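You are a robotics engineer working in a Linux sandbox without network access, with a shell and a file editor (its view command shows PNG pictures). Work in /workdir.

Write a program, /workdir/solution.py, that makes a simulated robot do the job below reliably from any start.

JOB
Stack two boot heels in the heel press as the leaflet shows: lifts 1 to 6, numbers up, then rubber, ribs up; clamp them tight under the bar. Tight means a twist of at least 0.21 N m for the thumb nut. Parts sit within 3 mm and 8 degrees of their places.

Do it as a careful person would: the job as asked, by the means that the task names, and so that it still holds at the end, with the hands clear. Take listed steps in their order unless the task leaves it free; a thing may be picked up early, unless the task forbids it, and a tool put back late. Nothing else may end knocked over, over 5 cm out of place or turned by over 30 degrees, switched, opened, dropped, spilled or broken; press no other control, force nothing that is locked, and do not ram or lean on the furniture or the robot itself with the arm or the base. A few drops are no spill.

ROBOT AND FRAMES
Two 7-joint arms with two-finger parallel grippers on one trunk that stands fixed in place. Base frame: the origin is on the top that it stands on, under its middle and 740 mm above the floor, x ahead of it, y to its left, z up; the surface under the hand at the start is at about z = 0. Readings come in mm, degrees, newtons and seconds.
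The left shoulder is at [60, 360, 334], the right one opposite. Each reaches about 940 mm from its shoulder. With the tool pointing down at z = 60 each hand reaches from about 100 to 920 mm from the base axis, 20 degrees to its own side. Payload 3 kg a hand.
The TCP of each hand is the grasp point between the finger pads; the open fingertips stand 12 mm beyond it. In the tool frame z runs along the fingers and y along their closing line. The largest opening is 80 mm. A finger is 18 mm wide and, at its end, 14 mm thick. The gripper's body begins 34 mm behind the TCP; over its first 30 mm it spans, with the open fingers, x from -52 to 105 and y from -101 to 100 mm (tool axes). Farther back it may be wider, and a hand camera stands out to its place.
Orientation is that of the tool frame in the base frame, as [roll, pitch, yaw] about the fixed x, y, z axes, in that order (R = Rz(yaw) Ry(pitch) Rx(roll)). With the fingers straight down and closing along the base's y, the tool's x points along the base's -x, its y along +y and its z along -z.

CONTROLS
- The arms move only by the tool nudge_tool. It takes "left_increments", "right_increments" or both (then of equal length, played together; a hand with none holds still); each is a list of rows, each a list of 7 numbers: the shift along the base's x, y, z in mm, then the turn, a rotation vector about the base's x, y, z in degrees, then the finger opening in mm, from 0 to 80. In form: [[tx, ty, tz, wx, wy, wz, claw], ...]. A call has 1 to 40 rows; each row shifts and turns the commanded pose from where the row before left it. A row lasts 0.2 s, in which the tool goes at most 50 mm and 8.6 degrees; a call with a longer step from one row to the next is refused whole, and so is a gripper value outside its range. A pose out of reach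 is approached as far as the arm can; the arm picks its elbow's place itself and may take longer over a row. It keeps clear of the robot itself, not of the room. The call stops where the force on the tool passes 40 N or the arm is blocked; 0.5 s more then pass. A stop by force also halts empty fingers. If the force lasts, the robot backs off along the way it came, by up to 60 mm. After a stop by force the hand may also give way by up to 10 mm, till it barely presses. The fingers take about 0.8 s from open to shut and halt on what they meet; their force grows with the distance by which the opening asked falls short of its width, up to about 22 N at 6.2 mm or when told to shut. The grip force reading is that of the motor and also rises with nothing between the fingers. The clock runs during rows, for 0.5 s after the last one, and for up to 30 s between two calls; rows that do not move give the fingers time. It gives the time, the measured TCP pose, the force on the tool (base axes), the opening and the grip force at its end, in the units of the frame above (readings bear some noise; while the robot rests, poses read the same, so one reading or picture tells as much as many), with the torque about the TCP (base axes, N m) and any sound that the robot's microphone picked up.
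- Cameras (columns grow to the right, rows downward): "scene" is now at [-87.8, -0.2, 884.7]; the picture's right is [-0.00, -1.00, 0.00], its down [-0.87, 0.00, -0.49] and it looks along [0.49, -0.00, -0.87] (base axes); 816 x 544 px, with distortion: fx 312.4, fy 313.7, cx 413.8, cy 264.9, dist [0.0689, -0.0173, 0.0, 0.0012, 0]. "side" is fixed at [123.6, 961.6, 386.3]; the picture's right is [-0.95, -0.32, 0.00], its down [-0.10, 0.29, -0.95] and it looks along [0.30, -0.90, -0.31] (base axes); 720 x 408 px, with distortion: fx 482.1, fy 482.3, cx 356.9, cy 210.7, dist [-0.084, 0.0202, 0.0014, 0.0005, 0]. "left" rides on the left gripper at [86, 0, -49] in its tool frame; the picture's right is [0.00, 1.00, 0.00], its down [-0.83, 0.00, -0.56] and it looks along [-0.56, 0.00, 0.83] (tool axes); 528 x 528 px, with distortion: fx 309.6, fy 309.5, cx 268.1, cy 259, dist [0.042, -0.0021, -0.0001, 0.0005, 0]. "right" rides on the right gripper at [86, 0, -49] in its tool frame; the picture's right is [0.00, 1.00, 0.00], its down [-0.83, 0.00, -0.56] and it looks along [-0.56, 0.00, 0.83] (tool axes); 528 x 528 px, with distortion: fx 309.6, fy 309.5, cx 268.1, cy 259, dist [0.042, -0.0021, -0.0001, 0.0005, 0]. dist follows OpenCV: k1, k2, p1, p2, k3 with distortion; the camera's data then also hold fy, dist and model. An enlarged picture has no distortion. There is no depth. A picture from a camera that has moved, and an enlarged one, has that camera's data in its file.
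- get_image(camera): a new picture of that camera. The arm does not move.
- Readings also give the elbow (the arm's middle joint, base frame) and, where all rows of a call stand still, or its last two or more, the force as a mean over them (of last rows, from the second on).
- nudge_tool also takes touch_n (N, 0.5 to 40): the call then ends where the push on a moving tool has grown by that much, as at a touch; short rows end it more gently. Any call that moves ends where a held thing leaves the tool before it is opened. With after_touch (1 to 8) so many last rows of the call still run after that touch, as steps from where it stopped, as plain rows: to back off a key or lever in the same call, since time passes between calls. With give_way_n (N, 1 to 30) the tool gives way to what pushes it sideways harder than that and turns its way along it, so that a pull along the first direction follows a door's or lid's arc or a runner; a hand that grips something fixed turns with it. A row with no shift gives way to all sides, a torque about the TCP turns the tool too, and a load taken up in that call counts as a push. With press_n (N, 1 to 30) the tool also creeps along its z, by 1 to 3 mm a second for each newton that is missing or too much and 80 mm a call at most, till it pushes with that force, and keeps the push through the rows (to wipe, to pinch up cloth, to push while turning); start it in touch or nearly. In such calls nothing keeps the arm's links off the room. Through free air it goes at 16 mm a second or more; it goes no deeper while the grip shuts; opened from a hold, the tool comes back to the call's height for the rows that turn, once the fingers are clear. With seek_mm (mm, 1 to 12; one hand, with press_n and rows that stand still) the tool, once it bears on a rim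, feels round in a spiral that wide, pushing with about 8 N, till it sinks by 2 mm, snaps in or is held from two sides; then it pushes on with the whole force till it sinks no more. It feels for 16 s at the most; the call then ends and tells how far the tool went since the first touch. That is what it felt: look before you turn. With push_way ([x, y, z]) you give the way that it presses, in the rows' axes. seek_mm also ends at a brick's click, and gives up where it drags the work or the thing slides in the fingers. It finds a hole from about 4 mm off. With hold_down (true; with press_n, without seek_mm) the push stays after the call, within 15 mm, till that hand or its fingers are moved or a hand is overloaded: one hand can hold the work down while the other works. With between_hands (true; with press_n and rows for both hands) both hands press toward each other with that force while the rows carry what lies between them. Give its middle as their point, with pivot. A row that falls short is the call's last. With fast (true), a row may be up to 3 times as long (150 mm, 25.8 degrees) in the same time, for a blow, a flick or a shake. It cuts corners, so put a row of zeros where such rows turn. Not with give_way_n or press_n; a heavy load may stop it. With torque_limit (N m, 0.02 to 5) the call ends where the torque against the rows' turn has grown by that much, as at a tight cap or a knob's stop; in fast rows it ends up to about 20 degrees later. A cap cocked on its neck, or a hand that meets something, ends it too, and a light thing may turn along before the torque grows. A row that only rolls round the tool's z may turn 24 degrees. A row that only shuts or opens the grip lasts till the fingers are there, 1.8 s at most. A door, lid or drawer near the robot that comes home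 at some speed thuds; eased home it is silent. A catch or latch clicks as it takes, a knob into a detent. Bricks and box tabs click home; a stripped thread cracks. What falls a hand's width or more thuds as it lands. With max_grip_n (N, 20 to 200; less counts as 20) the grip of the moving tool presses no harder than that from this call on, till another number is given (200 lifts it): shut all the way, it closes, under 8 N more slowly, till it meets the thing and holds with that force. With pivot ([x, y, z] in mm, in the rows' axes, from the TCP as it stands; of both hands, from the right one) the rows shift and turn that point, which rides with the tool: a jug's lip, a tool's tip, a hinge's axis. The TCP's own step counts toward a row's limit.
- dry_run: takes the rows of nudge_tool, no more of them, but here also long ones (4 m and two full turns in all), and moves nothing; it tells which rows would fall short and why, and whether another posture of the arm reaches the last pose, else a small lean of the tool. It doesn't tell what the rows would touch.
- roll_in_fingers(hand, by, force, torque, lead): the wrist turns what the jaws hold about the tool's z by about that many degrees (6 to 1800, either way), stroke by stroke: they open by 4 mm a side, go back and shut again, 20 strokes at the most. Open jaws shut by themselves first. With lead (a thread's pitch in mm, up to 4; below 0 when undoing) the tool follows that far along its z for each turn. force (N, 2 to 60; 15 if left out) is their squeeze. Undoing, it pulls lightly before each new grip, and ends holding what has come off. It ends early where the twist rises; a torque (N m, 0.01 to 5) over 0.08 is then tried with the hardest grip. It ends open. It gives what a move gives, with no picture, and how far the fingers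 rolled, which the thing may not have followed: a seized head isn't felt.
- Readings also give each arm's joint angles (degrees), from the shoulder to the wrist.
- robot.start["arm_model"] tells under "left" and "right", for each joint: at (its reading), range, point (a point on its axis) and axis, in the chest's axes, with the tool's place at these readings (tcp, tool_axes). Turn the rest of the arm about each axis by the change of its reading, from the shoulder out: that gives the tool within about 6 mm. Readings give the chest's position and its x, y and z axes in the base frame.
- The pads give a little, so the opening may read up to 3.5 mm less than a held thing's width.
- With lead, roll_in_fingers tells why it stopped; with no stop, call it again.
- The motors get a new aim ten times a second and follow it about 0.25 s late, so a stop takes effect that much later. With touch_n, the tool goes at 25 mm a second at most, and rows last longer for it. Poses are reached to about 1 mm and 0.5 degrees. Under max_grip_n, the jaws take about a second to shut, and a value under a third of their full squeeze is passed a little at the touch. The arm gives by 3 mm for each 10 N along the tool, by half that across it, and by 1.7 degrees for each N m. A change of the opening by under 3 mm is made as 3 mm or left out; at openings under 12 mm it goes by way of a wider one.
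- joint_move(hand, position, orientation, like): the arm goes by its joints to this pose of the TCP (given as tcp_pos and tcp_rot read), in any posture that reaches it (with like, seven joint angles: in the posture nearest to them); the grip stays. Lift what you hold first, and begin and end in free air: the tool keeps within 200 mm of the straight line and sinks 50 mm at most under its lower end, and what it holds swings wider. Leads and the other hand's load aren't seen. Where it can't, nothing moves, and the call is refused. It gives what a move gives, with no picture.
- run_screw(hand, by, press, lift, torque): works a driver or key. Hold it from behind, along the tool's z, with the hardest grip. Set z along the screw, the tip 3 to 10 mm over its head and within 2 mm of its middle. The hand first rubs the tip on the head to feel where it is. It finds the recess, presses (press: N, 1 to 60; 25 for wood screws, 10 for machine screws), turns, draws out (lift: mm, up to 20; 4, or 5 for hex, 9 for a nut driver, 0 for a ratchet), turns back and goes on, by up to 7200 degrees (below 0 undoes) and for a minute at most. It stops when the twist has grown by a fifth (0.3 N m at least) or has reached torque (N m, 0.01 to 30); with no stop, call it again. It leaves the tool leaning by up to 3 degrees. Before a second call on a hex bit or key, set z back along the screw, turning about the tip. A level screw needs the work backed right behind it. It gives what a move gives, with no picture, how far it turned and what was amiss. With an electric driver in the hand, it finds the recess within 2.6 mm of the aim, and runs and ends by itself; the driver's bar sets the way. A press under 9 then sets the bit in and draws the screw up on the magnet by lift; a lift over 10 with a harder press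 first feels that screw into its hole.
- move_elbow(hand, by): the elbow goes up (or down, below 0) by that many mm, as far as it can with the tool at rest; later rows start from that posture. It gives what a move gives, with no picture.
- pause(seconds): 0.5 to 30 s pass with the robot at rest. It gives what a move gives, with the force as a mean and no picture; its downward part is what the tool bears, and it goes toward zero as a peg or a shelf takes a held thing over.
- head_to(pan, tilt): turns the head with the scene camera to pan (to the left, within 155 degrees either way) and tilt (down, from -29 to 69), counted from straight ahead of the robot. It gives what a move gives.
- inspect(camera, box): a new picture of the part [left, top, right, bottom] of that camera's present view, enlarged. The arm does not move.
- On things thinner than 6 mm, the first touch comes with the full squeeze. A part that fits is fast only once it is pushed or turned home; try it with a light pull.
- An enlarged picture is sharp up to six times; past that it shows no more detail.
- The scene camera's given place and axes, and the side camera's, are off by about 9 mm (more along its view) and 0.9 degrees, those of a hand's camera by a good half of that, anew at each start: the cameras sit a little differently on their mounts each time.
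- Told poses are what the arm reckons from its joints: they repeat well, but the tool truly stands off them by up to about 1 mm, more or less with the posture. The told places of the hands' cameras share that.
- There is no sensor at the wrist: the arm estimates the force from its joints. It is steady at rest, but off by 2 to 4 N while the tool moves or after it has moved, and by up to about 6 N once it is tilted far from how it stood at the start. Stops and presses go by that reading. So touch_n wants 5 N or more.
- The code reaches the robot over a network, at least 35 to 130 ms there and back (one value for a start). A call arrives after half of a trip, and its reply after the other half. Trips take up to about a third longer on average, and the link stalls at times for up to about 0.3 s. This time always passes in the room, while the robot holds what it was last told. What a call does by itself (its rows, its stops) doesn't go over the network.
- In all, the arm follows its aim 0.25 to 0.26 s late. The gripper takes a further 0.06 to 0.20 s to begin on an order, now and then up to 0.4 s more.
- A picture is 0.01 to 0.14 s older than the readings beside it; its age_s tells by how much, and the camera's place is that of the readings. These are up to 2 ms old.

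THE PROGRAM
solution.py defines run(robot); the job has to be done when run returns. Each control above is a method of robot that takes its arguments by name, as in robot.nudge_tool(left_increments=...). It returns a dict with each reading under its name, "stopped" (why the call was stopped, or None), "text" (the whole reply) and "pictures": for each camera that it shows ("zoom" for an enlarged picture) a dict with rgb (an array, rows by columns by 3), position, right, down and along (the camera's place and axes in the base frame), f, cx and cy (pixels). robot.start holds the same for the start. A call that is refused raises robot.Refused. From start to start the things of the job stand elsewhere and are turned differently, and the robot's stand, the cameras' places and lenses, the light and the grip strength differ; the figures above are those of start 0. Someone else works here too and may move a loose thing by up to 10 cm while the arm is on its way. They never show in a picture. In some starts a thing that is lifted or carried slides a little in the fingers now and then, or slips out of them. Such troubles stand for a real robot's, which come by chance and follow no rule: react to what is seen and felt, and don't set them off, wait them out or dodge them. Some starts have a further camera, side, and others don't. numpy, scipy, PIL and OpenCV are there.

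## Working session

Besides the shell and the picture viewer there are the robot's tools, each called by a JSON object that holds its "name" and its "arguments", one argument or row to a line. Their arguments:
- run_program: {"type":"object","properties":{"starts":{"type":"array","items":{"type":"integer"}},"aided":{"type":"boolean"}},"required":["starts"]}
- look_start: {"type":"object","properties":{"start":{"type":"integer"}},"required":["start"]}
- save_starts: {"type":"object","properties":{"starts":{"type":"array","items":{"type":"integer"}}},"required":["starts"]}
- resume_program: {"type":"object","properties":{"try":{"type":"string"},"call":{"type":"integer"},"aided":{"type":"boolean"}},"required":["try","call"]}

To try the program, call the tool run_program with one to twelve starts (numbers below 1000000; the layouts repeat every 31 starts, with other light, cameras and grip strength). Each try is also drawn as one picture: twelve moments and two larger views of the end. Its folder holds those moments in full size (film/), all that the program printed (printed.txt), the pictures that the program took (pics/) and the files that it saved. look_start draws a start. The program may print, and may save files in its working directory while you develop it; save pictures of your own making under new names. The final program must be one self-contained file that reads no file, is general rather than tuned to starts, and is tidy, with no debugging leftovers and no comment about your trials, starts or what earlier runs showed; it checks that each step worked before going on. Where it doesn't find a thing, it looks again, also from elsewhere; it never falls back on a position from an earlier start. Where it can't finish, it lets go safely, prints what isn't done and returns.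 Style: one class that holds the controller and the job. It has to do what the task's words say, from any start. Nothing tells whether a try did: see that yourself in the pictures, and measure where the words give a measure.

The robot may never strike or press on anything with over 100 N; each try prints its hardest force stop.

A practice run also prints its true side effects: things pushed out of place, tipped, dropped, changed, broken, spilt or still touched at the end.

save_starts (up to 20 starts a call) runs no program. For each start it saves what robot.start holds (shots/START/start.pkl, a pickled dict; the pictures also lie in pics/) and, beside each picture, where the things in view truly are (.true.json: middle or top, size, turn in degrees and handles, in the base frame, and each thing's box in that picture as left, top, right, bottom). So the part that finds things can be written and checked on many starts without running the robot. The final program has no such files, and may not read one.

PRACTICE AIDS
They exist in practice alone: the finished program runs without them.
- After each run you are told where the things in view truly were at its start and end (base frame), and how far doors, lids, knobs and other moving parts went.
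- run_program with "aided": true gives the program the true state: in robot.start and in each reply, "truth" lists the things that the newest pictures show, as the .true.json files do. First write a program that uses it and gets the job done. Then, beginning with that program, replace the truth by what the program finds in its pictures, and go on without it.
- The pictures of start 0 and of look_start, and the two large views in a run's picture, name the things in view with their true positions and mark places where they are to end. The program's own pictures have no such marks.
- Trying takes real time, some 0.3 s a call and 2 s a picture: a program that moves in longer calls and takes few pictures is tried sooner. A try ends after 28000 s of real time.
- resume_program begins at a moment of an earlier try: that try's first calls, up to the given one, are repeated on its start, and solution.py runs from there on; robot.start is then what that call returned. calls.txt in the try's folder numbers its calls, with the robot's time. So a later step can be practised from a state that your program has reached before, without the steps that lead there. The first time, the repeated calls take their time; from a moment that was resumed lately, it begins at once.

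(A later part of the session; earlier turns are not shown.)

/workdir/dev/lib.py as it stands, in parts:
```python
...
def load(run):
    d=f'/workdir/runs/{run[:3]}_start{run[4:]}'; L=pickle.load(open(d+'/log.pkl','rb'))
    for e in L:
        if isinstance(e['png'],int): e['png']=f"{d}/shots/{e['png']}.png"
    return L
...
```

```bash
cd /workdir/runs; cat 046_start100/printed.txt | tail -30; ls 046_start100; cat /workdir/dev/brief.sh /workdir/dev/sl.sh
```

```text
Trying again: the lift 1 slipped out of the fingers.
Both heels are stacked and clamped.
placed 17
calls 1267 pictures 196 real 2891 cpu 124 MB 268
calls.txt
film
film.png
log.pkl
notes.txt
pics
printed.txt
shots
solution.py
state_00.pkl
state_01.pkl
state_02.pkl
state_03.pkl
state_04.pkl
state_05.pkl
state_06.pkl
state_07.pkl
state_08.pkl
state_09.pkl
state_10.pkl
state_11.pkl
state_12.pkl
state_13.pkl
state_14.pkl
state_15.pkl
state_16.pkl
state_17.pkl
# one-line digest of each try of a run
for d in /workdir/runs/$1*; do echo "== $(basename $d) $(tail -1 $d/printed.txt)"; python3 - $d <<'PY'
import sys,re
o=[]; last=None
for l in open(sys.argv[1]+'/notes.txt'):
    w=l.split()
    if len(w)<2: continue
    if w[1]=='plan':
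        m=re.search(r'\] (left|right) ([\d.]+) \d (\w+)?',l); o.append(f" {w[3] if w[2]=='lift' else w[2][0].upper()}{m[1][0]}{float(m[2]):.0f}"+{'direct':'','slide':'~'}.get(m[3],'>'))
    elif w[1]=='thread': o.append('.')
    elif w[1]=='seek': o.append('s')
    elif w[1]=='handover': o.append(' FLIP')
    elif w[1]=='DROP': o.append(f' DROP{w[0]}')
    elif w[1]=='stray': o.append('?')
    elif w[1]=='room': o.append(' ROOM')
    elif w[1]=='strokes': o.append(f" S{w[3][0]}")
    elif w[1]=='twist': o.append('!' if float(w[4])>0.23 else '')
    elif w[1]=='TROUBLE':
        t=' '.join(w[2:])[:110]; o.append('+' if t==last and o[-1][-1] in '}+' else f" {{{w[0]} {t}}}"); last=t
    elif w[1]=='REFUSED': o.append(' REF')
print(''.join(o))
PY
done
# sl.sh RUN_START from to [f = with fits]
awk -F'[][]' -v a=$2 -v b=$3 '$2>=a && $2<=b' /workdir/runs/${1:0:3}_start${1:4}/notes.txt | { [ -n "$4" ] && cat || grep -v 'fit#'; } | sed 's/  */ /g; s/\[ /[/g; s/ \]/]/g' | cut -c1-150
```

```bash
cd /workdir/runs; for d in 046_start*; do echo "== $d $(grep -E '^\[[0-9]+\] strokes' $d/notes.txt | head -2 | sed 's/  */ /g' | tr '\n' ';')"; done; cd ../dev; cat src/z_dev.py | head -70; bash sl.sh 046_116 1000 1045
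```

```text
== 046_start100 [537] strokes 1 right 2.00 120 120 [0. 0. 0.];[620] strokes -1 left 9.55 80 80 [ 0. 42. 0.];
== 046_start102 [501] strokes 1 right 2.00 120 120 [0. 0. 0.];[588] strokes -1 left 11.44 60 60 [ 0. 42. 0.];
== 046_start109 [465] strokes 1 right 2.19 120 120 [0. 0. 0.];[550] strokes -1 right 2.00 120 120 [0. 0. 0.];
== 046_start111 [415] strokes 1 right 3.05 120 120 [0. 0. 0.];[500] strokes -1 right 2.00 120 120 [0. 0. 0.];
== 046_start113 [605] strokes 1 right 2.00 120 120 [0. 0. 0.];[679] strokes -1 left 8.63 100 100 [ 0. 42. 0.];
== 046_start114 [502] strokes 1 right 2.00 120 120 [0. 0. 0.];[588] strokes -1 right 8.45 80 80 [0. 0. 0.];
== 046_start115 [457] strokes 1 right 2.00 120 120 [0. 0. 0.];[542] strokes -1 right 3.27 100 100 [0. 0. 0.];
== 046_start116 [401] strokes 1 left 3.04 120 120 [0. 0. 0.];[489] strokes -1 right 2.30 120 120 [0. 0. 0.];
== 046_start118 [403] strokes 1 right 2.29 120 120 [0. 0. 0.];[488] strokes -1 right 2.00 120 120 [0. 0. 0.];
== 046_start119 [518] strokes 1 right 2.08 120 120 [0. 0. 0.];[603] strokes -1 right 2.00 120 120 [0. 0. 0.];
== 046_start94 [682] strokes 1 right 2.00 120 120 [0. 0. 0.];[769] strokes -1 left 9.50 120 120 [ 0. 42. 0.];
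== 046_start99 [536] strokes 1 right 2.00 120 120 [0. 0. 0.];[623] strokes -1 left 8.44 120 120 [ 0. 42. 0.];


# ============================================================================ development only
import resource, pickle, time, traceback, base64, os
np.set_printoptions(precision=2, suppress=True, linewidth=200)
LOG, NOTES, COUNT = [], [], [0]
def say(*a):
    with open("notes.txt", "a") as f: f.write(f"[{COUNT[0]}] " + " ".join(f"{x:.2f}" if isinstance(x, float) else str(x) for x in a) + "\n")
def ASIDE(attempt): return 0
def checkpoint(job):
    state = {k: v for k, v in job.__dict__.items() if k not in ("robot", "now") and not callable(v)}
    state["now"] = {k: v for k, v in job.now.items() if k not in ("pictures", "text", "truth")}
    pickle.dump((COUNT[0], state), open(f"state_{len(job.placed):02d}.pkl", "wb"))
    say("checkpoint", len(job.placed))
_fit = fit
def fit(shot, kind, guess, spread, blockers=(), reach=3.0):
    f = _fit(shot, kind, guess, spread, blockers, reach)
    d = inv(guess) @ f.frame
    LOG[shot.index]["fits"].append(dict(kind=kind, guess=guess.copy(), spread=spread, frame=f.frame.copy(), seen=f.seen, match=f.match, holes=f.holes, blockers=blockers))
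    say(f"  fit#{shot.index} {kind} at", f.frame[:3, 3].round(1), "d", np.r_[d[:3, 3], turn_of(d)].round(1), f"seen {f.seen:.2f} match {f.match:.2f} holes {f.holes:.2f}")
    return f
_look = HeelPressJob.look
def look(self, camera, centre=None, radius=None):
    shot = _look(self, camera, centre, radius); shot.index = len(LOG)
    LOG.append(dict(call=COUNT[0], cam=camera, eye=shot.eye, focal=shot.focal, centre=shot.centre, spheres=shot.spheres, fits=[],
                    png=len(LOG), state={k: v for k, v in self.now.items() if k not in ("pictures", "text", "truth")}))
    os.makedirs("shots", exist_ok=True); cv2.imwrite(f"shots/{shot.index}.png", shot.image.astype(np.uint8)); pickle.dump(LOG, open("log.pkl", "wb"))
    return shot
HeelPressJob.look = look
class Spy:
    def __init__(self, robot):
        self.robot, self.start, self.Refused = robot, robot.start, robot.Refused
    def __getattr__(self, name):
        def go(**k):
            COUNT[0] += 1
            try:
                r = getattr(self.robot, name)(**k)
            except self.Refused as e:
                say("  REFUSED", name, np.round(k.get("like", 0)), str(e)[:200]); raise
            if name not in ("inspect", "dry_run", "get_image"):
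                h = k.get("hand") or ("left" if "left_increments" in k else "right")
                extra = np.round(np.subtract(r[h + "_joint angles"], k["like"])) if "like" in k else ""
                say("   ", name[:5], h[0], f"t{r['time']:.0f}", np.round(r[h + "_tcp_pos"], 1), "q", np.round(r[h + "_joint angles"]).astype(int), extra, "F", np.round(r[h + "_contact_force"], 1), "w", r[h + "_gripper_width"], r["stopped"] or "",
                    *[f"{x}: {r[x]}" for x in r if "sound" in x or "heard" in x])
            return r
        return go
def run(robot):
    t = time.time()
    try:
        if RESUME:
            job = HeelPressJob.__new__(HeelPressJob)
            COUNT[0], state = pickle.loads(base64.b64decode(RESUME)); job.__dict__.update(state)
            job.robot = Spy(robot); job.now.update(robot.start)
        else:
            job = HeelPressJob(Spy(robot))
        (EXPERIMENT or HeelPressJob.run)(job)
        print("placed", len(job.placed))
    except Exception:
        print(traceback.format_exc()[-900:])
    finally:
        pickle.dump(LOG, open("log.pkl", "wb"))
        print("calls", COUNT[0], "pictures", len(LOG), "real", round(time.time() - t), "cpu", round(time.process_time()), "MB", resource.getrusage(resource.RUSAGE_SELF).ru_maxrss >> 10)
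EXPERIMENT = None
[1000] nudge l t1731 [217.3 18.4 88.3] q [48 4 17 160 -5 16 -4] F [-1.4 1.6 0.5] w 35.70 
[1000] twist 1 42 0.27 -4.48
[1001] nudge l t1733 [216.9 18.5 135.4] q [48 -6 18 161 4 25 -11] F [-0.5 0.6 0.2] w 35.70 
[1002] joint l t1738 [503.3 407. 193.4] q [17 -5 -23 147 -1 36 -13] [-3. 0. 3. -0. 1. -0. -1.] F [-1.1 0.4 -0.5] w 35.70 
[1003] joint l t1741 [311.1 766.9 281.5] q [9 -11 -69 130 1 62 -21] [-1. 1. 1. -0. 1. 0. -1.] F [-1.3 -0.4 -0.4] w 35.70 
[1004] joint r t1744 [535.9 -188.4 322.2] q [8 -6 11 128 2 59 -21] [-2. -0. 2. -0. 0. 0. -0.] F [-0.5 -0.6 -0.7] w 35.80 
[1005] joint r t1747 [220.3 213.9 134.5] q [72 24 3 117 -2 39 -34] [-2. 0. 2. -0. -1. 0. 1.] F [-0.1 0.3 -0.6] w 35.80 
[1006] nudge r t1748 [220.3 213.9 134.1] q [72 24 3 117 -2 39 -34] F [-0.5 0.5 -0.7] w 35.80 
[1008] strokes -1 right 2.30 120 120 [0. 0. 0.]
[1009] nut [-0.67 0.8 0.33] -1.55
[1010] nudge r t1750 [221.6 214.7 113.5] q [72 26 3 117 -2 37 -34] F [-1.2 -0.1 -0.6] w 35.80 
[1011] nudge r t1752 [221.7 214.7 88.5] q [72 29 3 117 -2 34 -33] F [-1.6 1.2 -0.9] w 35.80 
[1012] nut [-0.4 -0.64 0.05] -1.55
[1013] nudge r t1753 [221.6 214.7 88.5] q [72 29 3 117 -2 34 -33] F [-1.6 1.2 -0.9] w 35.80 
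[1014] nudge r t1754 [220.5 214.3 88.6] q [72 29 3 117 -2 34 -33] F [-3.6 0. -0.4] w 28.70 
[1015] nudge r t1756 [221. 215. 88.3] q [78 30 -4 117 4 34 4] F [-4. 0.4 0.6] w 29.40 
[1016] nudge r t1757 [221.2 214. 88.4] q [78 29 -4 117 4 34 4] F [-1.5 0.9 0.7] w 36.40 
[1016] twist -1 41 0.29 -1.69
[1017] nudge r t1760 [222.3 214.2 88.] q [72 30 3 117 -3 34 -33] F [-1.5 0.8 -0.4] w 36.40 
[1018] nudge r t1761 [220.4 213.9 88.] q [72 29 3 117 -3 34 -33] F [-3.9 0. -0.3] w 28.70 
[1019] nudge r t1763 [220.6 214.7 87.7] q [78 30 -4 117 4 34 4] F [-3.3 0.3 -0.1] w 29.40 
[1020] nudge r t1764 [221.5 214.8 87.9] q [78 30 -4 117 4 34 4] F [-0.2 1. -1.1] w 36.40 
[1020] twist -1 41 0.07 -1.83
[1021] nudge r t1766 [221.8 214.9 87.9] q [71 30 3 117 -3 34 -33] F [-1.5 0.7 -0.3] w 36.40 
[1022] nudge r t1767 [220.1 214.4 87.9] q [71 30 3 117 -3 34 -33] F [-3.8 -0.9 0.3] w 28.70 
[1023] nudge r t1769 [220.3 214.5 87.7] q [76 30 -1 117 1 34 -9] F [-4.6 0.1 -0.9] w 28.80 
[1024] nudge r t1770 [221.9 213.9 87.8] q [76 29 -1 117 1 34 -9] F [-2. 1.6 -1.2] w 35.70 
[1024] twist -1 26 0.15 -1.92
[1025] nudge r t1772 [221.6 214.9 87.6] q [72 30 2 117 -2 34 -33] F [-1.3 0.3 -0.8] w 35.70 
[1026] nudge r t1773 [220. 214.5 87.5] q [72 30 3 117 -2 34 -33] F [-4.4 -2. -0.2] w 28.60 
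[1027] nudge r t1774 [220.2 214.9 87.6] q [76 30 -2 117 1 34 -10] F [-3.9 1.8 -1.] w 28.80 
[1028] nudge r t1775 [221.6 214.2 87.7] q [76 29 -2 117 1 34 -11] F [-0.5 1. -0.8] w 35.80 
[1028] twist -1 25 -0.08 -2.01
[1029] nut [-0.28 -0.29 0.13] -2.01
[1030] nudge r t1777 [221.5 214.2 87.9] q [71 30 4 117 -3 34 -32] F [-0.7 0.9 -1.] w 35.80 
[1031] nudge r t1778 [220.4 213.8 87.9] q [71 29 4 117 -4 34 -33] F [-2.9 -1.6 -0.2] w 28.70 
[1032] nudge r t1780 [220.5 214.7 87.7] q [78 30 -4 117 4 34 0] F [-4.7 0.7 0.5] w 29.30 
[1033] nudge r t1782 [220.5 214.7 87.7] q [78 30 -4 117 4 34 0] F [-0.3 1.3 0.] w 36.30 
[1033] twist -1 37 0.22 -2.14
[1034] nudge r t1784 [221.7 214.6 88.1] q [71 30 4 117 -3 34 -32] F [-1.4 0.7 0.1] w 36.30 
[1035] nudge r t1785 [220.2 214.2 87.9] q [71 29 4 117 -3 34 -32] F [-5.1 -1.6 1.3] w 28.70 
[1036] nudge r t1786 [220.5 215.1 87.7] q [78 30 -4 117 4 34 0] F [-3.2 3.6 -0.5] w 29.30 
[1037] nudge r t1788 [221.8 214.4 87.6] q [78 30 -4 117 4 34 0] F [-0.3 1.5 -0.4] w 36.30 
[1037] twist -1 37 0.20 -2.27
[1038] nudge r t1790 [221.8 214.5 88.] q [71 30 4 117 -3 34 -32] F [-1.5 1.7 0.2] w 36.30 
[1039] nudge r t1791 [220. 214.1 88.] q [71 29 4 117 -3 34 -32] F [-4.7 -1.2 1.1] w 28.70 
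[1040] nudge r t1792 [220.1 214.3 87.7] q [77 29 -2 117 2 33 0] F [-2.6 1.3 -0.6] w 29.30 
[1041] nudge r t1794 [221.4 214.6 88.2] q [77 29 -3 117 2 34 1] F [-0.1 0.7 -0.6] w 36.30 
[1041] twist -1 37 0.16 -2.40
[1042] nudge r t1796 [221.8 214.1 135.2] q [78 24 -4 117 3 39 0] F [-0.9 0.4 -0.8] w 36.30 
[1043] joint r t1800 [597.7 -323.8 416.] q [-3 -10 4 120 9 59 -15] [3. 0. -2. -0. -0. 0. 0.] F [-1.8 0.3 -1.] w 36.30 
[1044] joint r t1803 [298.8 -777.1 339.9] q [-76 -12 16 130 -1 62 -19] [4. 0. -4. 0. -1. -0. 1.] F [-0.4 -0.1 -0.8] w 36.30 
```

```bash
cd /workdir/dev; ls; grep -l "roll_in_fingers\|torque_limit" *.py ../runs/*/solution.py 2>/dev/null | head -30; cat build.py; tail -5 ../runs/046_start116/calls.txt | cut -c1-250; grep -h "grasp_force" -r ../runs/046_start116/calls.txt | head -2
```

```text
base.py
brief.sh
build.py
cams4.pkl
cf.py
cf2.py
col.py
conv.py
e1.py
e10.py
e11.py
e12.py
e13.py
e14.py
e15.py
e16.py
e17.py
e18.py
e19.py
e2.py
e3.py
e4.py
e5.py
e6.py
e7.py
e8.py
e9.py
ed.py
ed1.py
ed2.py
ed3.py
ed4.py
ed5.py
ed6.py
ed7.py
geo.py
he4.pkl
kin.py
leaf.pkl
leaf.py
lib.py
m1.py
m2.py
m3.py
m4.py
m5.py
m6.py
m7.py
mont.py
mp.py
nt.py
nutpos.py
nuts.pkl
p1.py
p2.py
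p3.py
p4.py
plan_test.py
pt.sh
pz.py
rb.py
rt.py
s14.pkl
s17.pkl
s1714.pkl
show.py
show2.py
sl.sh
slips.py
src
src_bak2
src_bak3
src_bak4
src_bak5
t.py
t2.py
why.py
e3.py
e4.py
e6.py
e9.py
../runs/007_start0/solution.py
../runs/018_start0/solution.py
../runs/019_start0/solution.py
../runs/021_start0/solution.py
../runs/024_start0/solution.py
"""build.py final | dev [state.pkl|-] [experiment.py]"""
import sys,base64,pickle
s=open('/workdir/dev/src/a_head.py').read()+open('/workdir/dev/src/b_job.py').read()
if sys.argv[1]=='final':
    s=''.join(l for l in s.splitlines(True) if not l.rstrip().endswith('#DEV'))
else:
    s+=open('/workdir/dev/src/z_dev.py').read()
    st=sys.argv[2] if len(sys.argv)>2 and sys.argv[2]!='-' else None
    s+=f"RESUME = {base64.b64encode(open(st,'rb').read())!r}\n" if st else "RESUME = None\n"
    if st: print('resume at call',pickle.load(open(st,'rb'))[0])
    if len(sys.argv)>3: s+=open(sys.argv[3]).read()
compile(s,'x','exec'); open('/workdir/solution.py','w').write(s)
1040 1792.5 s nudge_tool
1041 1793.9 s nudge_tool
1042 1795.7 s nudge_tool
1043 1799.8 s joint_move
1044 1803.3 s joint_move
```

```bash
cd /workdir/dev; for f in e3.py e4.py e6.py e9.py; do echo "## $f"; cat $f | head -40; done; for r in 007 018 019 021 024; do echo "## $r"; head -c 1500 ../runs/${r}_start0/printed.txt; done
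```

```text
## e3.py
def EXPERIMENT(job):
    seat=list(seats())[15]
    things=[t for t in job.loose if t.kind=="nut"]; say("nuts",[t.frame[:2,3] for t in things])
    thing=max(things,key=lambda thing: seat.side*(inv(job.press)@thing.frame)[0,3])
    plan=job.plan(thing,seat); hand=plan.hand; say("plan",hand,plan.cost)
    job.pick(thing,plan)
    target=inv(job.press)@plan.put.low@inv(plan.grip.tool)
    job.travel(hand,plan.put.joints[plan.parking]); job.nudge(hand,np.zeros((1,6))); job.sight_both(hand)
    def tool_for(h): return raised(job.press@target,h-target[2,3])@inv(job.held.hold)
    job.move(hand,tool_for(99)); shot=job.look(hand); job.sight_held(shot)
    seen=job.sight_press(shot,job.press,0,(1,1,.5,0,0,.3))
    if seen is not None: job.press=seen
    job.move(hand,tool_for(92),step=3); job.look(hand,job.tool(hand)[:3,3],50)
    job.__dict__["x"]=(hand,tool_for(74)); checkpoint(job)
    job.move(hand,tool_for(73),step=1,touch=7)
    say("nut at",(inv(job.press)@job.tool(hand)@job.held.hold)[:3,3]); job.look(hand,job.tool(hand)[:3,3],50)
    job.held=None
    for i in range(2):
        r=job.call("roll_in_fingers",hand=hand,by=720,force=15,torque=0.3,lead=1.25); say(r["text"][:900])
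        job.look(hand,job.tool(hand)[:3,3],50)
## e4.py
def EXPERIMENT(job):
    hand="right"; job.held=None
    def nut():
        shot=job.look(hand,job.tool(hand)[:3,3],50)
        g=job.press@pose((98,-6,job.tool(hand)[2,3]-13.3))
        f=fit(shot,"nut",search(shot,"nut",around(g,0,0,(8,.5)),1),(.5,.5,2,0,0,0)); say("NUT",(inv(job.press)@f.frame)[:3,3])
    nut()
    for i in range(3):
        r=job.call("roll_in_fingers",hand=hand,by=720,force=15,torque=0.3,lead=1.25); say({k:v for k,v in r.items() if not k.startswith(("left_","right_","chest","head","text","pictures"))},r["text"].split("head pan")[1], r["right_wrist_torque"])
        nut()
## e6.py
import re
def window(job,hand,sign):
    rows=[[0,0,0,0,0,sign*5.0,38.0]]*24
    t=job.robot.dry_run(**{hand+"_increments":rows})["text"]; say(t[:300])
    m=re.search(r"\(row (\d+)",t)
    return 5*(int(m.group(1))-2) if m else 120
def nutz(job,hand,side):
    shot=job.look(hand,job.tool(hand)[:3,3],50)
    g=job.press@pose((98*side,-6,job.tool(hand)[2,3]-14))
    f=fit(shot,"nut",search(shot,"nut",around(g,0,0,(8,.5)),1),(1,1,2,0,0,0)); p=(inv(job.press)@f.frame)[:3,3]; say("NUT",p); return f
def stroke(job,hand,span,limit=None):
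    n=int(np.ceil(span/8.5)); job.opening[hand]=0
    r=job.nudge(hand,[np.zeros(6)]+[(0,0,0,0,0,-span/n)]*n+[np.zeros(6)]); say("   T",r[hand+"_wrist_torque"])
    job.opening[hand]=37
    r=job.nudge(hand,[np.zeros(6),(0,0,-1.25*span/360,0,0,0)]+[(0,0,0,0,0,span/n)]*n+[np.zeros(6)]); say("   T",r[hand+"_wrist_torque"])
def put(job,seat):
    things=[t for t in job.loose if t.kind=="nut"]
    thing=max(things,key=lambda thing: seat.side*(inv(job.press)@thing.frame)[0,3])
    plan=job.plan(thing,seat); hand=plan.hand; say("plan",hand,plan.cost,turn_of(inv(POINT_DOWN) @ plan.grip.tool))
    job.pick(thing,plan)
    target=inv(job.press)@plan.put.low@inv(plan.grip.tool)
    job.travel(hand,plan.put.joints[plan.parking]); job.nudge(hand,np.zeros((1,6))); job.sight_both(hand)
    def tool_for(h): return raised(job.press@target,h-target[2,3])@inv(job.held.hold)
    job.move(hand,tool_for(99)); shot=job.look(hand); job.sight_held(shot)
    seen=job.sight_press(shot,job.press,0,(1,1,.5,0,0,.3))
    if seen is not None: job.press=seen
    job.move(hand,tool_for(92),step=3)
    job.move(hand,tool_for(77),step=1,touch=7)
    say("nut at",(inv(job.press)@job.tool(hand)@job.held.hold)[:3,3]); job.held=None
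    a,b=window(job,hand,1),window(job,hand,-1); say("window",a,b)
    span=min(b,120)
    stroke(job,hand,span); f=nutz(job,hand,seat.side)
    job.aim[hand]=job.tool(hand)
    for i in range(30):
        if i%3==0:
            f=nutz(job,hand,seat.side); left=(f.frame[2,3]-74)/1.25*360
            T=job.tool(hand); job.aim[hand]=T; T=T.copy(); T[:3,3]=f.frame[:3,3]+(0,0,plan.grip.tool[2,3]+2); job.move(hand,T)
        if left<span/2: break
        stroke(job,hand,span); left-=span
    nutz(job,hand,seat.side)
## e9.py
import re
def window(job,hand,sign):
    rows=[[0,0,0,0,0,sign*5.0,38.0]]*24
    t=job.robot.dry_run(**{hand+"_increments":rows})["text"]; say(t[:300])
    m=re.search(r"\(row (\d+)",t)
    return 5*(int(m.group(1))-2) if m else 120
def nutz(job,hand,side):
    shot=job.look(hand,job.tool(hand)[:3,3],50)
    g=job.press@pose((98*side,-6,job.tool(hand)[2,3]-14))
    f=fit(shot,"nut",search(shot,"nut",around(g,0,0,(8,.5)),1),(1,1,2,0,0,0)); p=(inv(job.press)@f.frame)[:3,3]; say("NUT",p); return f
def stroke(job,hand,span,limit=None):
    n=int(np.ceil(span/8.5)); job.opening[hand]=0
    r=job.nudge(hand,[np.zeros(6)]+[(0,0,0,0,0,-span/n)]*n+[np.zeros(6)]); say("   T",r[hand+"_wrist_torque"])
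    job.opening[hand]=37
    r=job.nudge(hand,[np.zeros(6),(0,0,-1.25*span/360,0,0,0)]+[(0,0,0,0,0,span/n)]*n+[np.zeros(6)]); say("   T",r[hand+"_wrist_torque"])
def put(job,seat):
    things=[t for t in job.loose if t.kind=="nut"]
    thing=max(things,key=lambda thing: seat.side*(inv(job.press)@thing.frame)[0,3])
    plan=job.plan(thing,seat); hand=plan.hand; say("plan",hand,plan.cost,turn_of(inv(POINT_DOWN) @ plan.grip.tool))
    job.pick(thing,plan)
    target=inv(job.press)@plan.put.low@inv(plan.grip.tool)
    job.travel(hand,plan.put.joints[plan.parking]); job.nudge(hand,np.zeros((1,6))); job.sight_both(hand)
    def tool_for(h): return raised(job.press@target,h-target[2,3])@inv(job.held.hold)
    job.move(hand,tool_for(99)); shot=job.look(hand); job.sight_held(shot)
    seen=job.sight_press(shot,job.press,0,(1,1,.5,0,0,.3))
    if seen is not None: job.press=seen
    job.move(hand,tool_for(92),step=3)
    job.move(hand,tool_for(77),step=1,touch=7)
    say("nut at",(inv(job.press)@job.tool(hand)@job.held.hold)[:3,3]); job.held=None
    a,b=window(job,hand,1),window(job,hand,-1); say("window",a,b)
    span=min(b,120)
    stroke(job,hand,span); f=nutz(job,hand,seat.side)
    job.aim[hand]=job.tool(hand)
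    for i in range(30):
        if i%3==0:
            f=nutz(job,hand,seat.side); left=(f.frame[2,3]-74)/1.25*360
            T=job.tool(hand); job.aim[hand]=T; T=T.copy(); T[:3,3]=f.frame[:3,3]+(0,0,plan.grip.tool[2,3]+2); job.move(hand,T)
        if left<span/2: break
        stroke(job,hand,span); left-=span
    nutz(job,hand,seat.side)
## 007
[-0.3 -0.4  0.2] [0.6, -0.9, 0.6] 80.1 None
[-0.1  0.5  0.4] [0.1, 2.1, -1.0] 44.0 None
[0.2 0.4 0.8] [-0.9, 1.8, -0.6] 44.0 None
[0.3 0.4 0.8] [-1.0, 1.7, -0.7] 29.1 None
[ 0.  -0.1  0.9] [0.3, 0.8, -0.4] 29.1 None
[-0.  -0.2  0.7] [1.1, 1.0, -0.1] 29.1 None
[-1.   0.   0.5] [0.0, 2.2, -0.4] 29.1 None
[-0.   0.2 13.3] [-0.5, 0.5, 2.1] 29.1 stopped in row 9 (right hand): the force on the tool changed by as much as was asked; the commanded pose now lies on the row's line, as far along as the tool got
time: 17.7 | right_tcp_pos: [212.1, 0.6, 103.3] | right_tcp_rot: [-179.9, 0.1, -139.9] | right_contact_force: [-0.5, 0.5, 2.1] | right_wrist_torque: [0.09, -0.07, 0.02] | right_gripper_width: 29.1 | right_grasp_force: 21.9 | right_joint angles: [40.8, 3.3, 25.4, 157.8, -4.4, 19.3, 30.3] | right joints allow a turn about the tool's z of: [90.0, -240.0] | stopped in row 9 (right hand): the force on the tool changed by as much as was asked; the commanded pose now lies on the row's line, as far along as the tool got
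360 time: 34.8 | right_tcp_pos: [212.5, 0.9, 101.2] | right_tcp_rot: [-180.0, 0.0, -19.9] | right_contact_force: [0.7, 1.0, -0.3] | right_wrist_torque: [-0.12, -0.05, -0.12] | right_gripper_width: 0.0 | right_grasp_force: 17.5 | right_joint angles: [30.6, 4.2, 34.8, 157.6, -7.3, 19.2, -87.9] | stops so far: 1, the hardest at 40 N | stopped: the force on the tool passed its limit at 40 N (the readings are from after the stop); the commanded pose is now the measured one | fi## 018
placed 15
calls 390 pictures 7 real 246
## 019
placed 15
calls 377 pictures 4 real 449
## 021
placed 17
calls 575 pictures 7 real 445
## 024
placed 17
calls 692 pictures 29 real 225
```

```bash
cd /workdir/dev; grep -n "" ../runs/046_start116/calls.txt | sed -n 1030,1046p; cat > /workdir/solution.py <<'EOF'
import numpy as np
def run(robot):
    h = "right"
    def go(rows, **k):
        return robot.nudge_tool(right_increments=[list(map(float, r)) for r in rows], **k)
    def turn(a, w, **k):
        n = int(np.ceil(abs(a) / 7.5)) or 1
        return go([[0, 0, 0, 0, 0, a / n, w]] * n, **k)
    print(robot.start["text"][:700])
    turn(37 + 0, 37)
    for rep in range(3):
        r = go([[0] * 6 + [37]] * 2); t0 = r["right_wrist_torque"][2]
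        r = go([[0] * 6 + [0]] * 2); out = [f"open {t0:.2f} shut {r['right_wrist_torque'][2]:.2f} F {r['right_grasp_force']}"]
        for i in range(20):
            r = turn(-4, 0); out.append(f"{r['right_wrist_torque'][2]:.2f}/{r['right_gripper_width']}")
        r = go([[0] * 6 + [37]] * 2); out.append(f"open {r['right_wrist_torque'][2]:.2f}")
        print(" ".join(out)); turn(80, 37)
    for lim in (0.21, 0.25, 0.3, 0.35, 0.45):
        go([[0] * 6 + [0]] * 2); y0 = r["right_tcp_rot"][2]
        a = go([[0] * 6 + [0]])["right_tcp_rot"][2]
        r = go([[0, 0, 0, 0, 0, -3, 0]] * 26, torque_limit=lim)
        d = (a - r["right_tcp_rot"][2]) % 360
        print(lim, round(d), r["right_wrist_torque"], r["right_gripper_width"], str(r["stopped"])[:200])
        go([[0] * 6 + [37]] * 2); turn(d, 37)
    for tq in (0.21, 0.25, 0.3):
        r = robot.roll_in_fingers(hand=h, by=90, force=22, torque=tq, lead=1.25)
        print(tq, r["text"].split("head pan")[-1][-600:])
EOF
```

```text
1030:1030 1777.3 s nudge_tool
1031:1031 1778.5 s nudge_tool
1032:1032 1780.0 s nudge_tool
1033:1033 1781.7 s nudge_tool
1034:1034 1783.6 s nudge_tool
1035:1035 1784.8 s nudge_tool
1036:1036 1786.4 s nudge_tool
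1037:1037 1787.6 s nudge_tool
1038:1038 1789.6 s nudge_tool
1039:1039 1790.9 s nudge_tool
1040:1040 1792.5 s nudge_tool
1041:1041 1793.9 s nudge_tool
1042:1042 1795.7 s nudge_tool
1043:1043 1799.8 s joint_move
1044:1044 1803.3 s joint_move
```

{"name": "resume_program", "arguments": {
  "try": "046_start116",
  "call": 1041
}}

```text
start 116: the program ran to its end; ended at 1929 s after 101 calls; force stops 0; side effects: none; picture: runs/047_start116/film.png
truly, at the start (base frame, mm): heel press middle [227.0, 115.0, 44.0], turned -93.0 degrees; heel lift middle [229.0, 368.0, 4.0], turned -110.0 degrees; heel lift middle [408.0, -237.0, 4.0], turned -85.0 degrees; heel lift middle [196.0, -66.0, 4.0], turned -59.0 degrees; heel lift middle [337.0, 291.0, 4.0], turned -121.0 degrees; heel lift middle [127.0, -174.0, 4.0], turned -66.0 degrees; heel lift middle [483.0, 383.0, 4.0], turned -111.0 degrees; heel lift middle [326.0, -71.0, 4.0], turned -76.0 degrees; heel lift middle [235.0, 279.0, 4.0], turned -91.0 degrees; heel lift middle [478.0, 5.0, 4.0], turned -113.0 degrees; heel lift middle [338.0, 418.0, 4.0], turned -81.0 degrees; heel lift middle [442.0, 266.0, 4.0], turned -59.0 degrees; heel lift middle [403.0, -155.0, 4.0], turned -108.0 degrees; rubber top piece middle [476.0, 192.0, 3.0], turned -101.0 degrees; rubber top piece middle [228.0, -205.0, 3.0], turned -87.0 degrees; clamp bar middle [371.0, 91.0, 6.0], turned -95.0 degrees
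truly, at the end (base frame, mm): heel press middle [225.0, 117.0, 44.0], turned -90.0 degrees; heel lift middle [230.0, 158.0, 17.0], turned -90.0 degrees; heel lift middle [230.0, 75.0, 17.0], turned -90.0 degrees; heel lift middle [228.0, 74.0, 24.0], turned -90.0 degrees; heel lift middle [228.0, 159.0, 24.0], turned -90.0 degrees; heel lift middle [226.0, 74.0, 31.0], turned -91.0 degrees; heel lift middle [227.0, 158.0, 31.0], turned -90.0 degrees; heel lift middle [224.0, 74.0, 38.0], turned -91.0 degrees; heel lift middle [225.0, 159.0, 38.0], turned -90.0 degrees; heel lift middle [224.0, 75.0, 45.0], turned -90.0 degrees; heel lift middle [224.0, 159.0, 45.0], turned -90.0 degrees; heel lift middle [222.0, 159.0, 52.0], turned -90.0 degrees; heel lift middle [222.0, 75.0, 52.0], turned -90.0 degrees; rubber top piece middle [221.0, 159.0, 58.0], turned -90.0 degrees; rubber top piece middle [221.0, 75.0, 58.0], turned -90.0 degrees; clamp bar middle [219.0, 116.0, 67.0], turned -91.0 degrees
time: 1793.9
left_tcp_pos: [311.0, 766.8, 281.4]
left_tcp_rot: [-166.7, -3.6, -141.5]
left_contact_force: [-1.2, -0.3, -0.2]
left_mean force: [-1.25, -0.31, -0.26]
left_wrist_torque: [-0.33, -0.1, 0.06]
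left_gripper_width: 35.7
left_grasp_force: 0.0
left_joint angles: [8.6, -11.0, -68.7, 129.8, 1.2, 62.3, -20.7]
left_elbow: [41.0, 441.1, 650.2]
right_tcp_pos: [221.4, 214.9, 88.3]
right_tcp_rot: [179.9, 0.1, -108.3]
right_contact_force: [-0.1, 0.7, -0.6]
right_mean force: [-1.02, 0.4, -0.4]
right_wrist_torque: [-0.11, -0.23, 0.03]
right_gripper_width: 36.3
right_grasp_force: 0.1
right_joint angles: [76.9, 29.4, -2.6, 117.0, 2.5, 33.5, 0.9]
right_elbow: [114.9, -140.1, 569.0]
right joints allo
open 0.22 shut 0.04 F 22.0 0.30/29.0 0.24/29.3 0.22/29.4 0.13/29.4 0.05/29.3 -0.06/29.0 0.26/28.7 0.47/28.8 0.25/29.3 0.23/29.3 0.18/29.4 -0.13/29.3 -0.01/29.1 0.05/28.7 0.09/28.7 0.42/29.0 0.26/29.3 0.31/29.4 0.21/29.4 0.12/29.3 open 0.07
open 0.09 shut 0.04 F 21.9 0.33/29.0 0.37/29.3 0.27/29.4 0.14/29.4 0.20/29.3 0.00/28.8 0.11/28.7 0.38/28.8 0.33/29.3 0.20/29.3 0.11/29.4 0.15/29.3 0.07/29.1 -0.03/28.7 0.29/28.7 0.18/29.0 0.16/29.3 0.06/29.4 -0.02/29.4 -0.05/29.3 open -0.11
open -0.04 shut 0.17 F 22.0 0.44/29.0 0.05/29.3 0.14/29.4 0.21/29.4 0.08/29.3 -0.15/29.0 0.14/28.7 0.31/28.8 0.19/29.1 0.07/29.3 0.09/29.4 0.05/29.3 -0.01/29.1 -0.02/28.7 0.34/28.7 0.39/29.0 0.30/29.3 0.23/29.4 0.00/29.4 0.02/29.3 open -0.07
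0.21 0 [-0.23, -0.24, 0.18] 28.7 stopped in row 2 (right hand): the torque grew by the amount asked; the commanded pose is now the measured one
0.25 0 [-0.13, -0.2, -0.08] 28.7 stopped in row 2 (right hand): the torque grew by the amount asked; the commanded pose is now the measured one
0.3 2 [-0.13, -0.33, -0.07] 28.8 stopped in row 3 (right hand): the torque grew by the amount asked; the commanded pose is now the measured one
0.35 3 [-0.11, -0.28, 0.06] 29.0 stopped in row 3 (right hand): the torque grew by the amount asked; the commanded pose is now the measured one
0.45 78 [-0.17, -0.49, 0.01] 29.3 None
0.21 , tilt: [19.0, 67.2]
fingers rolled: 0.0
strokes: 2
stopped: the twist at the wrist rose to the torque asked for
0.25 , tilt: [19.0, 67.2]
fingers rolled: 0.0
strokes: 2
stopped: the twist at the wrist rose to the torque asked for
0.3 , tilt: [19.0, 67.2]
fingers rolled: 90.0
strokes: 2
```

```bash
cd /workdir/dev; bash sl.sh 046_113 496 524 f; sed -n 1,140p src/a_head.py
```

```text
[496] nudge r t888 [384.3 157.9 16.] q [58 47 3 94 -12 58 -17] F [-0.4 0.5 2.3] w 41.10 
[497] nudge r t889 [384.2 157.9 16.] q [58 47 3 94 -12 57 -17] F [-0.2 0.5 0.9] w 33.80 
[498] nudge r t892 [384.1 157.9 135.1] q [58 35 2 96 -10 68 -19] F [0. -0.1 -4.] w 33.80 
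[499] joint r t894 [378.4 160.4 166.5] q [51 26 7 107 0 54 -70] [-2. 0. 2. 0. -1. -0. 1.] F [-1.8 -0.3 -4.5] w 33.80 
[500] joint r t897 [234.7 268.1 133.1] q [64 28 10 119 -4 13 -186] [-3. 0. 3. 0. -4. -0. 3.] F [0.7 -2.6 -1.8] w 33.80 
[501] nudge r t898 [234.5 268.1 133.2] q [64 28 10 119 -5 13 -186] F [0.7 -2.5 -1.7] w 33.80 
[502] fit#117 bar at [239. 299.7 117.1] d [-0. 0.2 -0.2 -0. 0. -0.1] seen 0.54 match 1.00 holes 0.00
[502] fit#117 bar at [239. 299.7 117.] d [-0. 0. -0.1 0. 0. -0.] seen 0.54 match 0.98 holes 0.00
[502] fit#117 bar at [239.6 304.8 116.8] d [0. 0.2 1.9 -0.2 -0. -0.1] seen 0.54 match 0.98 holes 0.00
[502] fit#117 press at [244.9 299.4 0.] d [-0. 0.1 0. 0. 0. -0.2] seen 0.18 match 0.91 holes 0.00
[503] nudge r t900 [234.5 268.2 115.2] q [64 30 9 119 -6 12 -186] F [-0.3 -1.3 -1.4] w 33.80 
[504] fit#118 bar at [238.9 299.7 99.] d [0. -0. -0. 0. 0. -0.1] seen 0.54 match 1.00 holes 0.00
[504] fit#118 bar at [238.9 299.7 99.] d [0. -0. -0. 0. 0. -0.] seen 0.54 match 1.00 holes 0.00
[504] fit#118 bar at [239.6 304.8 98.8] d [0. -0. 2.1 -0.2 -0.1 -0.1] seen 0.54 match 1.00 holes 0.00
[504] fit#118 press at [244.9 299.4 0.] d [-0. 0. 0. -0. 0. -0.] seen 0.15 match 0.94 holes 0.00
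[505] nudge r t901 [234.6 268.4 109.3] q [65 31 9 118 -6 11 -186] F [-0.2 -0.3 -0.8] w 33.80 
[506] nudge r t906 [234.5 268.4 78.8] q [65 35 8 117 -7 8 -184] F [0.9 -0.2 5.4] w 33.80 
[507] fit#119 bar at [238.9 300. 62.9] d [0. -0. 0.3 -0. 0. 0.] seen 0.54 match 0.99 holes 0.00
[507] thread [0.21 0.04 1.67] 0.99 0.00
[508] nudge r t907 [234.7 268.6 76.4] q [65 36 8 117 -7 8 -184] F [0.2 0.3 2.4] w 40.80 
[509] nudge r t909 [234.8 268.4 134.9] q [64 28 10 119 -5 14 -186] F [-0.6 -0.5 -0.6] w 40.80 
[510] fit#120 press at [244.5 299.4 0.] d [0.1 -0.3 0. 0. -0. 0.2] seen 0.40 match 0.93 holes 0.00
[510] fit#120 bar at [238.3 298.4 61.] d [1.9 -0.4 0. -0. -0. 0.1] seen 0.86 match 0.93 holes 0.35
[510] fit#120 bar at [238.4 299.4 61.4] d [0.7 -0.1 0.4 -0.1 -0.3 -0.1] seen 0.86 match 0.96 holes 0.29
[510] seated bar [0.75 -0.08 0.4] 0.96 0.29
[510] checkpoint 15
[510] plan nut 1 [422.52 308.08] right 0.00 0 direct [226. 203.] [0. 0. 0.] [0. 0.]
[511] joint r t912 [422.8 308.2 133.] q [58 52 4 68 -4 60 -177] [-3. 0. 4. -0. -4. 0. 2.] F [-0.1 0.6 0.5] w 40.80 
[512] nudge r t914 [422.7 308.1 58.] q [60 59 3 67 -3 54 -177] F [0.3 -1.3 1.6] w 35.60 
[513] fit#121 nut at [421.7 308. 0.3] d [0.5 -0.6 0.3 -0. -0. -0.] seen 1.00 match 0.97 holes 1.00
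[513] fit#121 nut at [420.1 305.3 -4.] d [3.1 -0.1 0. 0. -0. 0.2] seen 1.00 match 0.39 holes 0.62
[514] nudge r t915 [421.4 308.4 33.] q [59 62 3 66 -4 52 -177] F [-0.1 0. 1.2] w 35.60 
[515] nudge r t917 [421.7 308. 13.6] q [59 64 3 64 -4 51 -177] F [0.2 0.4 1.4] w 35.60 
[516] nudge r t919 [421.6 308.1 13.6] q [59 64 3 64 -4 51 -177] F [0. 0.5 1.3] w 28.60 
[517] nudge r t922 [421.9 307.8 134.3] q [59 52 3 69 -3 60 -177] F [-0.4 0.4 -1.8] w 28.60 
[518] joint r t926 [225.7 203.4 134.5] q [76 23 -2 119 1 38 -10] [2. 0. -2. -0. 1. 0. -1.] F [-0.2 1.7 -1.1] w 28.60 
[519] nudge r t927 [225.7 203.4 134.3] q [76 23 -2 119 1 38 -10] F [-0.4 1.9 -0.9] w 28.60 
[520] fit#122 nut at [226.4 204.9 120.9] d [1.6 -0.6 0.2 -0. 0. -0.] seen 1.00 match 0.66 holes 1.00
[520] fit#122 nut at [226.5 205.4 120.7] d [0.6 -0.1 -0.2 -0.2 -0.1 0.] seen 1.00 match 0.77 holes 1.00
[520] fit#122 nut at [226.6 205.5 120.6] d [0.1 -0.8 -0.1 -0.1 -0.1 -0.] seen 1.00 match 0.75 holes 1.00
[520] fit#122 press at [244.6 299.3 0.] d [0.1 0.1 0. 0. -0. 0.] seen 0.29 match 0.98 holes 0.00
[520] fit#122 bar at [239.4 302.5 61.] d [-2.4 0.5 0. -0. 0. -0.2] seen 0.55 match 0.85 holes 0.46
[521] nudge r t928 [226. 202.9 112.6] q [75 25 -2 119 1 36 -10] F [-0.9 -0.5 -0.1] w 28.60 
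[522] fit#123 nut at [226.9 205.3 99.1] d [0.3 -0. 0.1 -0. -0. 0.] seen 0.97 match 0.76 holes 1.00
[522] fit#123 nut at [227. 205.5 99.] d [0.2 -0.1 -0.1 -0.2 -0.3 0.] seen 1.00 match 0.80 holes 1.00
[522] fit#123 nut at [226.9 205.4 99.] d [0.5 -0.1 0. -0.2 -0.3 0.] seen 0.98 match 0.77 holes 1.00
[522] fit#123 press at [244.9 299.4 0.] d [2.3 -0.2 0. -0. -0. 0.1] seen 0.26 match 0.99 holes 0.00
[522] fit#123 bar at [239.6 303.1 61.] d [-0.6 0.1 0. -0. 0. 0.] seen 0.63 match 0.86 holes 0.35
[523] nudge r t930 [225.9 203.3 106.8] q [75 26 -1 119 1 35 -10] F [0.6 -0.6 0.6] w 28.60 
[524] nudge r t932 [226.2 203.3 102.2] q [75 26 -1 119 1 34 -10] F [0.9 -0.9 1.6] w 28.60 stopped in row 4 (right hand): the force on the tool changed
"""Stacks two boot heels in the heel press and clamps them under the bar.

Lengths are in mm and angles in degrees; a pose is a 4 x 4 matrix. A thing's frame lies in the
middle of its underside, with y toward the round end of a heel.
"""
import re
from functools import cache
from itertools import islice, product
from types import SimpleNamespace as Record

import cv2
import numpy as np
from numpy.linalg import inv, norm
from scipy.optimize import least_squares
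from scipy.sparse.csgraph import dijkstra
from scipy.spatial.distance import cdist
from scipy.spatial.transform import Rotation

UP = np.array([0.0, 0.0, 1.0])


# ---------------------------------------------------------------------------- geometry

def pose(shift=(0, 0, 0), turn=(0, 0, 0)):
    """The pose, or array of poses, with this shift and rotation vector."""
    shift, turn = np.broadcast_arrays(np.array(shift, float), np.array(turn, float))
    turns = Rotation.from_rotvec(np.array(turn).reshape(-1, 3), degrees=True)
    result = np.tile(np.eye(4), shift.shape[:-1] + (1, 1))
    result[..., :3, :3] = turns.as_matrix().reshape(shift.shape + (3,))
    result[..., :3, 3] = shift
    return result


def turn_of(frame):
    return Rotation.from_matrix(frame[..., :3, :3]).as_rotvec(degrees=True)


def near(first, second, distance, angle):
    """Whether two poses are no more than this distance and angle apart."""
    between = inv(first) @ second
    return norm(between[:3, 3]) <= distance and norm(turn_of(between)) <= angle


def raised(frame, height):
    return pose(height * UP) @ frame


def levelled(frame):
    """The nearest pose that lies flat on the table."""
    yaw = np.arctan2(frame[1, 0] - frame[0, 1], frame[0, 0] + frame[1, 1])
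    return pose(frame[:3, 3] * (1, 1, 0), np.degrees(yaw) * UP)


def carry(frame, points):
    """Points given in a frame, as seen from outside it."""
    return points @ np.swapaxes(frame[..., :3, :3], -1, -2) + frame[..., None, :3, 3]


def grid(*ranges):
    """All combinations of values; each range is (half span, step), or 0 for none."""
    values = [np.arange(-r[0], r[0] + r[1] / 2, r[1]) if r else [0.0] for r in ranges]
    return np.stack(np.meshgrid(*values), -1).reshape(-1, len(ranges))


def scattered(frames, favourite, spacing, number=5):
    """Up to so many of the poses, well apart, those nearest to a favourite point first."""
    chosen = []
    for frame in sorted(frames, key=lambda frame: norm(frame[:3, 3] - favourite)):
        if len(chosen) < number and all(norm(frame - other) > spacing for other in chosen):
            chosen.append(frame)
    return chosen


def box(centre, half, rounding=0.0, frame=np.eye(4), skin=0.0):
    """A box whose upright edges are rounded, with a skin round it that is to stay free."""
    return Record(frame=frame @ pose(centre), half=np.array(half, float), rounding=rounding, skin=skin)


def gaps(boxes, centres, radii):
    """The least distance from spheres (centres: ... x n x 3) to the boxes."""
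    least = np.full(centres.shape[:-2], np.inf)
    for solid in boxes:
        beyond = abs(carry(inv(solid.frame), centres)) - solid.half
        aside = norm(np.maximum(beyond[..., :2] + solid.rounding, 0), axis=-1) - solid.rounding
        distance = np.hypot(np.maximum(aside, 0), np.maximum(beyond[..., 2], 0)) - radii
        least = np.minimum(least, distance.min(-1) - solid.skin)
    return least


def trace(corners, spacing, closed=True):
    """Evenly spaced points along a polygon, each with its direction (n x 2 x 3)."""
    corners = np.array([*corners, corners[0]] if closed else corners, float)
    sides = np.diff(corners, axis=0)
    ends = np.cumsum(norm(sides, axis=1))
    number = round(ends[-1] / spacing)
    along = (np.arange(number) + 0.5) * ends[-1] / number
    side = np.searchsorted(ends, along)
    directions = sides[side] / norm(sides[side], axis=1, keepdims=True)
    return np.stack([corners[side + 1] - directions * (ends[side] - along)[:, None], directions], 1)


def circle(x, y, z, radius):
    angles = np.radians(np.arange(0, 360, 5))
    return [(x + radius * np.cos(a), y + radius * np.sin(a), z) for a in angles]


def rectangle(length, width, z=0):
    return [(x * length / 2, y * width / 2, z) for x, y in ((1, -1), (1, 1), (-1, 1), (-1, -1))]


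def heel_outline(width, length):
    angles = np.radians(np.arange(0, 181, 3))
    arc = [(width / 2 * np.cos(a), length * (0.515 * np.sin(a) - 0.015), 0) for a in angles]
    return np.array([(0.48 * width, -length / 2, 0), *arc, (-0.48 * width, -length / 2, 0)])


# ---------------------------------------------------------------------------- the things

PLATE_TOP, PIN_TOP, STUD_TOP = 14.0, 61.0, 89.0
HEEL_X, FLAT_EDGE_Y, PIN_X, PIN_INSET = 42.0, -26.0, 12.0, 13.0
STUD_X, STUD_Y, NUT_HUB = 98.0, -6.0, 4.0
LEAFLET_SLOPE = 59.0
HEEL = ["lift 1", "lift 2", "lift 3", "lift 4", "lift 5", "lift 6", "rubber"]
NO_EDGES = np.zeros((0, 2, 3))


def shape(size, rim=NO_EDGES, holes=(), lines=NO_EDGES, colour=None):
    """A thing's size and edges: its lower rim, the holes in its top and its printed lines."""
    holes = [trace(circle(x, y, size[2], radius), radius / 2) for x, y, radius in holes]
    return Record(size=np.array(size, float), rim=rim, holes=np.concatenate([NO_EDGES, *holes]),
                  lines=lines, colour=colour)


def heel_shape(level):
    width, length, rubber = 58 - 2.6 * level, 62 - 3.0 * level, HEEL[level] == "rubber"
    holes = [(side * PIN_X, PIN_INSET - length / 2, 2.6) for side in (-1, 1)]
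    return shape((width, length, 5 if rubber else 7), trace(heel_outline(width, length), 2), holes,
                 colour="black" if rubber else ("brown", "tan")[level % 2])
```

```bash
cd /workdir/dev; cat lib.py | head -80; python3 - <<'EOF'
from lib import *
L=load('046_113')
print(type(L), len(L))
for i,s in enumerate(L[:14]): print(i,s['cam'],s['call'],s['eye'][:3,3].round())
EOF
```

```text
import sys,pickle,time,json,glob
exec(compile(open('/workdir/dev/src/a_head.py').read()+open('/workdir/dev/src/b_job.py').read(),'/workdir/dev/main.py','exec'))
from mont import mont
np.set_printoptions(precision=2,suppress=True,linewidth=170)
def tool_of(st,h):
    T=np.eye(4); T[:3,:3]=Rotation.from_euler('xyz',st[h+'_tcp_rot'],degrees=True).as_matrix(); T[:3,3]=st[h+'_tcp_pos']; return T
def mkshot(e,mount=np.eye(4)):
    p=e['pic']; st=e['state']; eye=np.eye(4); eye[:3]=np.c_[p['right'],p['down'],p['along'],p['position']]
    U,_,V=np.linalg.svd(eye[:3,:3]); eye[:3,:3]=U@V
    eye=eye@mount; S=[]
    for h in HANDS:
        g=gripper_spheres(st[h+'_gripper_width'])
        if h==e['cam']: g=g[len(HAND_SPHERES):]; S.append(np.c_[carry(tool_of(st,h),g[:,1:4]),g[:,4]])
        else: g=np.r_[ARM_SPHERES,g]; S.append(np.c_[arm_spheres(h,np.array(st[h+'_joint angles']),g),g[:,4]])
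    im=p['rgb'].astype(np.float32)
    return Record(eye=eye,focal=p['f'],centre=np.array([p['cx'],p['cy']]),image=im,slopes=slopes(im,1.0),spheres=np.concatenate(S))
def xyy(T): return np.r_[T[:3,3],turn_of(T)]
def draw(shot,items,k=2,blockers=(),gain=1.5):
    im=cv2.resize(np.clip(shot.image*gain,0,255).astype(np.uint8),None,fx=k,fy=k,interpolation=cv2.INTER_CUBIC)
    for kind,T in items:
        l,s=edges(kind,carry(inv(T),shot.eye[None,:3,3])); P=carry(T,l[:,0]); v=visible(shot,P,blockers); uv=project(shot,P)[0]
        for q,so,vi in zip(uv,s,v):
            if abs(q).max()<3000: cv2.circle(im,tuple(np.round(((q+.5)*k-.5)*16).astype(int)),16,[(255,0,0),(255,255,0),(0,255,255),(255,0,255)][so] if vi else (0,0,255),-1,cv2.LINE_AA,4)
    return im

def truth(s):
    out=[]
    for f in sorted(glob.glob(f'/workdir/shots/{s}/pics/*.true.json')):
      for t in json.load(open(f))['things']:
        n=t['name']; k={'heel press':'press','rubber top piece':'rubber','clamp bar':'bar','thumb nut':'nut'}.get(n)
        if n=='heel lift': k=HEEL[round((62-t['size'][1])/3)]
        T=pose((*t['centre'][:2],0),(0,0,t['yaw']))
        if k and not any(k==a and norm(T-b)<5 for a,b in out): out.append((k,T))
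    return out
class Fake:
    class Refused(Exception): pass
    def __init__(s,n): s.start=pickle.load(open(f'/workdir/shots/{n}/start.pkl','rb'))
def say(*a): pass
def logshot(e):
    im=(cv2.imread(e['png']) if isinstance(e['png'],str) else cv2.imdecode(e['png'],1)).astype(np.float32)
    return Record(eye=e['eye'],focal=e['focal'],centre=e['centre'],image=im,slopes=slopes(im,1.0),spheres=e['spheres'])
def load(run):
    d=f'/workdir/runs/{run[:3]}_start{run[4:]}'; L=pickle.load(open(d+'/log.pkl','rb'))
    for e in L:
        if isinstance(e['png'],int): e['png']=f"{d}/shots/{e['png']}.png"
    return L
def ASIDE(a): return 0
0
<class 'list'> 164
0 scene 8 [-96.  28. 882.]
1 scene 9 [-96.  28. 882.]
2 scene 10 [-96.  28. 882.]
3 left 14 [250. 254. 249.]
4 left 17 [222. 312. 251.]
5 left 20 [280. 337. 250.]
6 right 26 [293. 385. 233.]
7 right 33 [146. 299. 233.]
8 right 40 [294. 215. 232.]
9 scene 43 [-105.   31.  876.]
10 scene 44 [-104.   31.  876.]
11 scene 45 [-104.   31.  876.]
12 scene 46 [-104.   31.  876.]
13 scene 47 [-104.   31.  876.]
```

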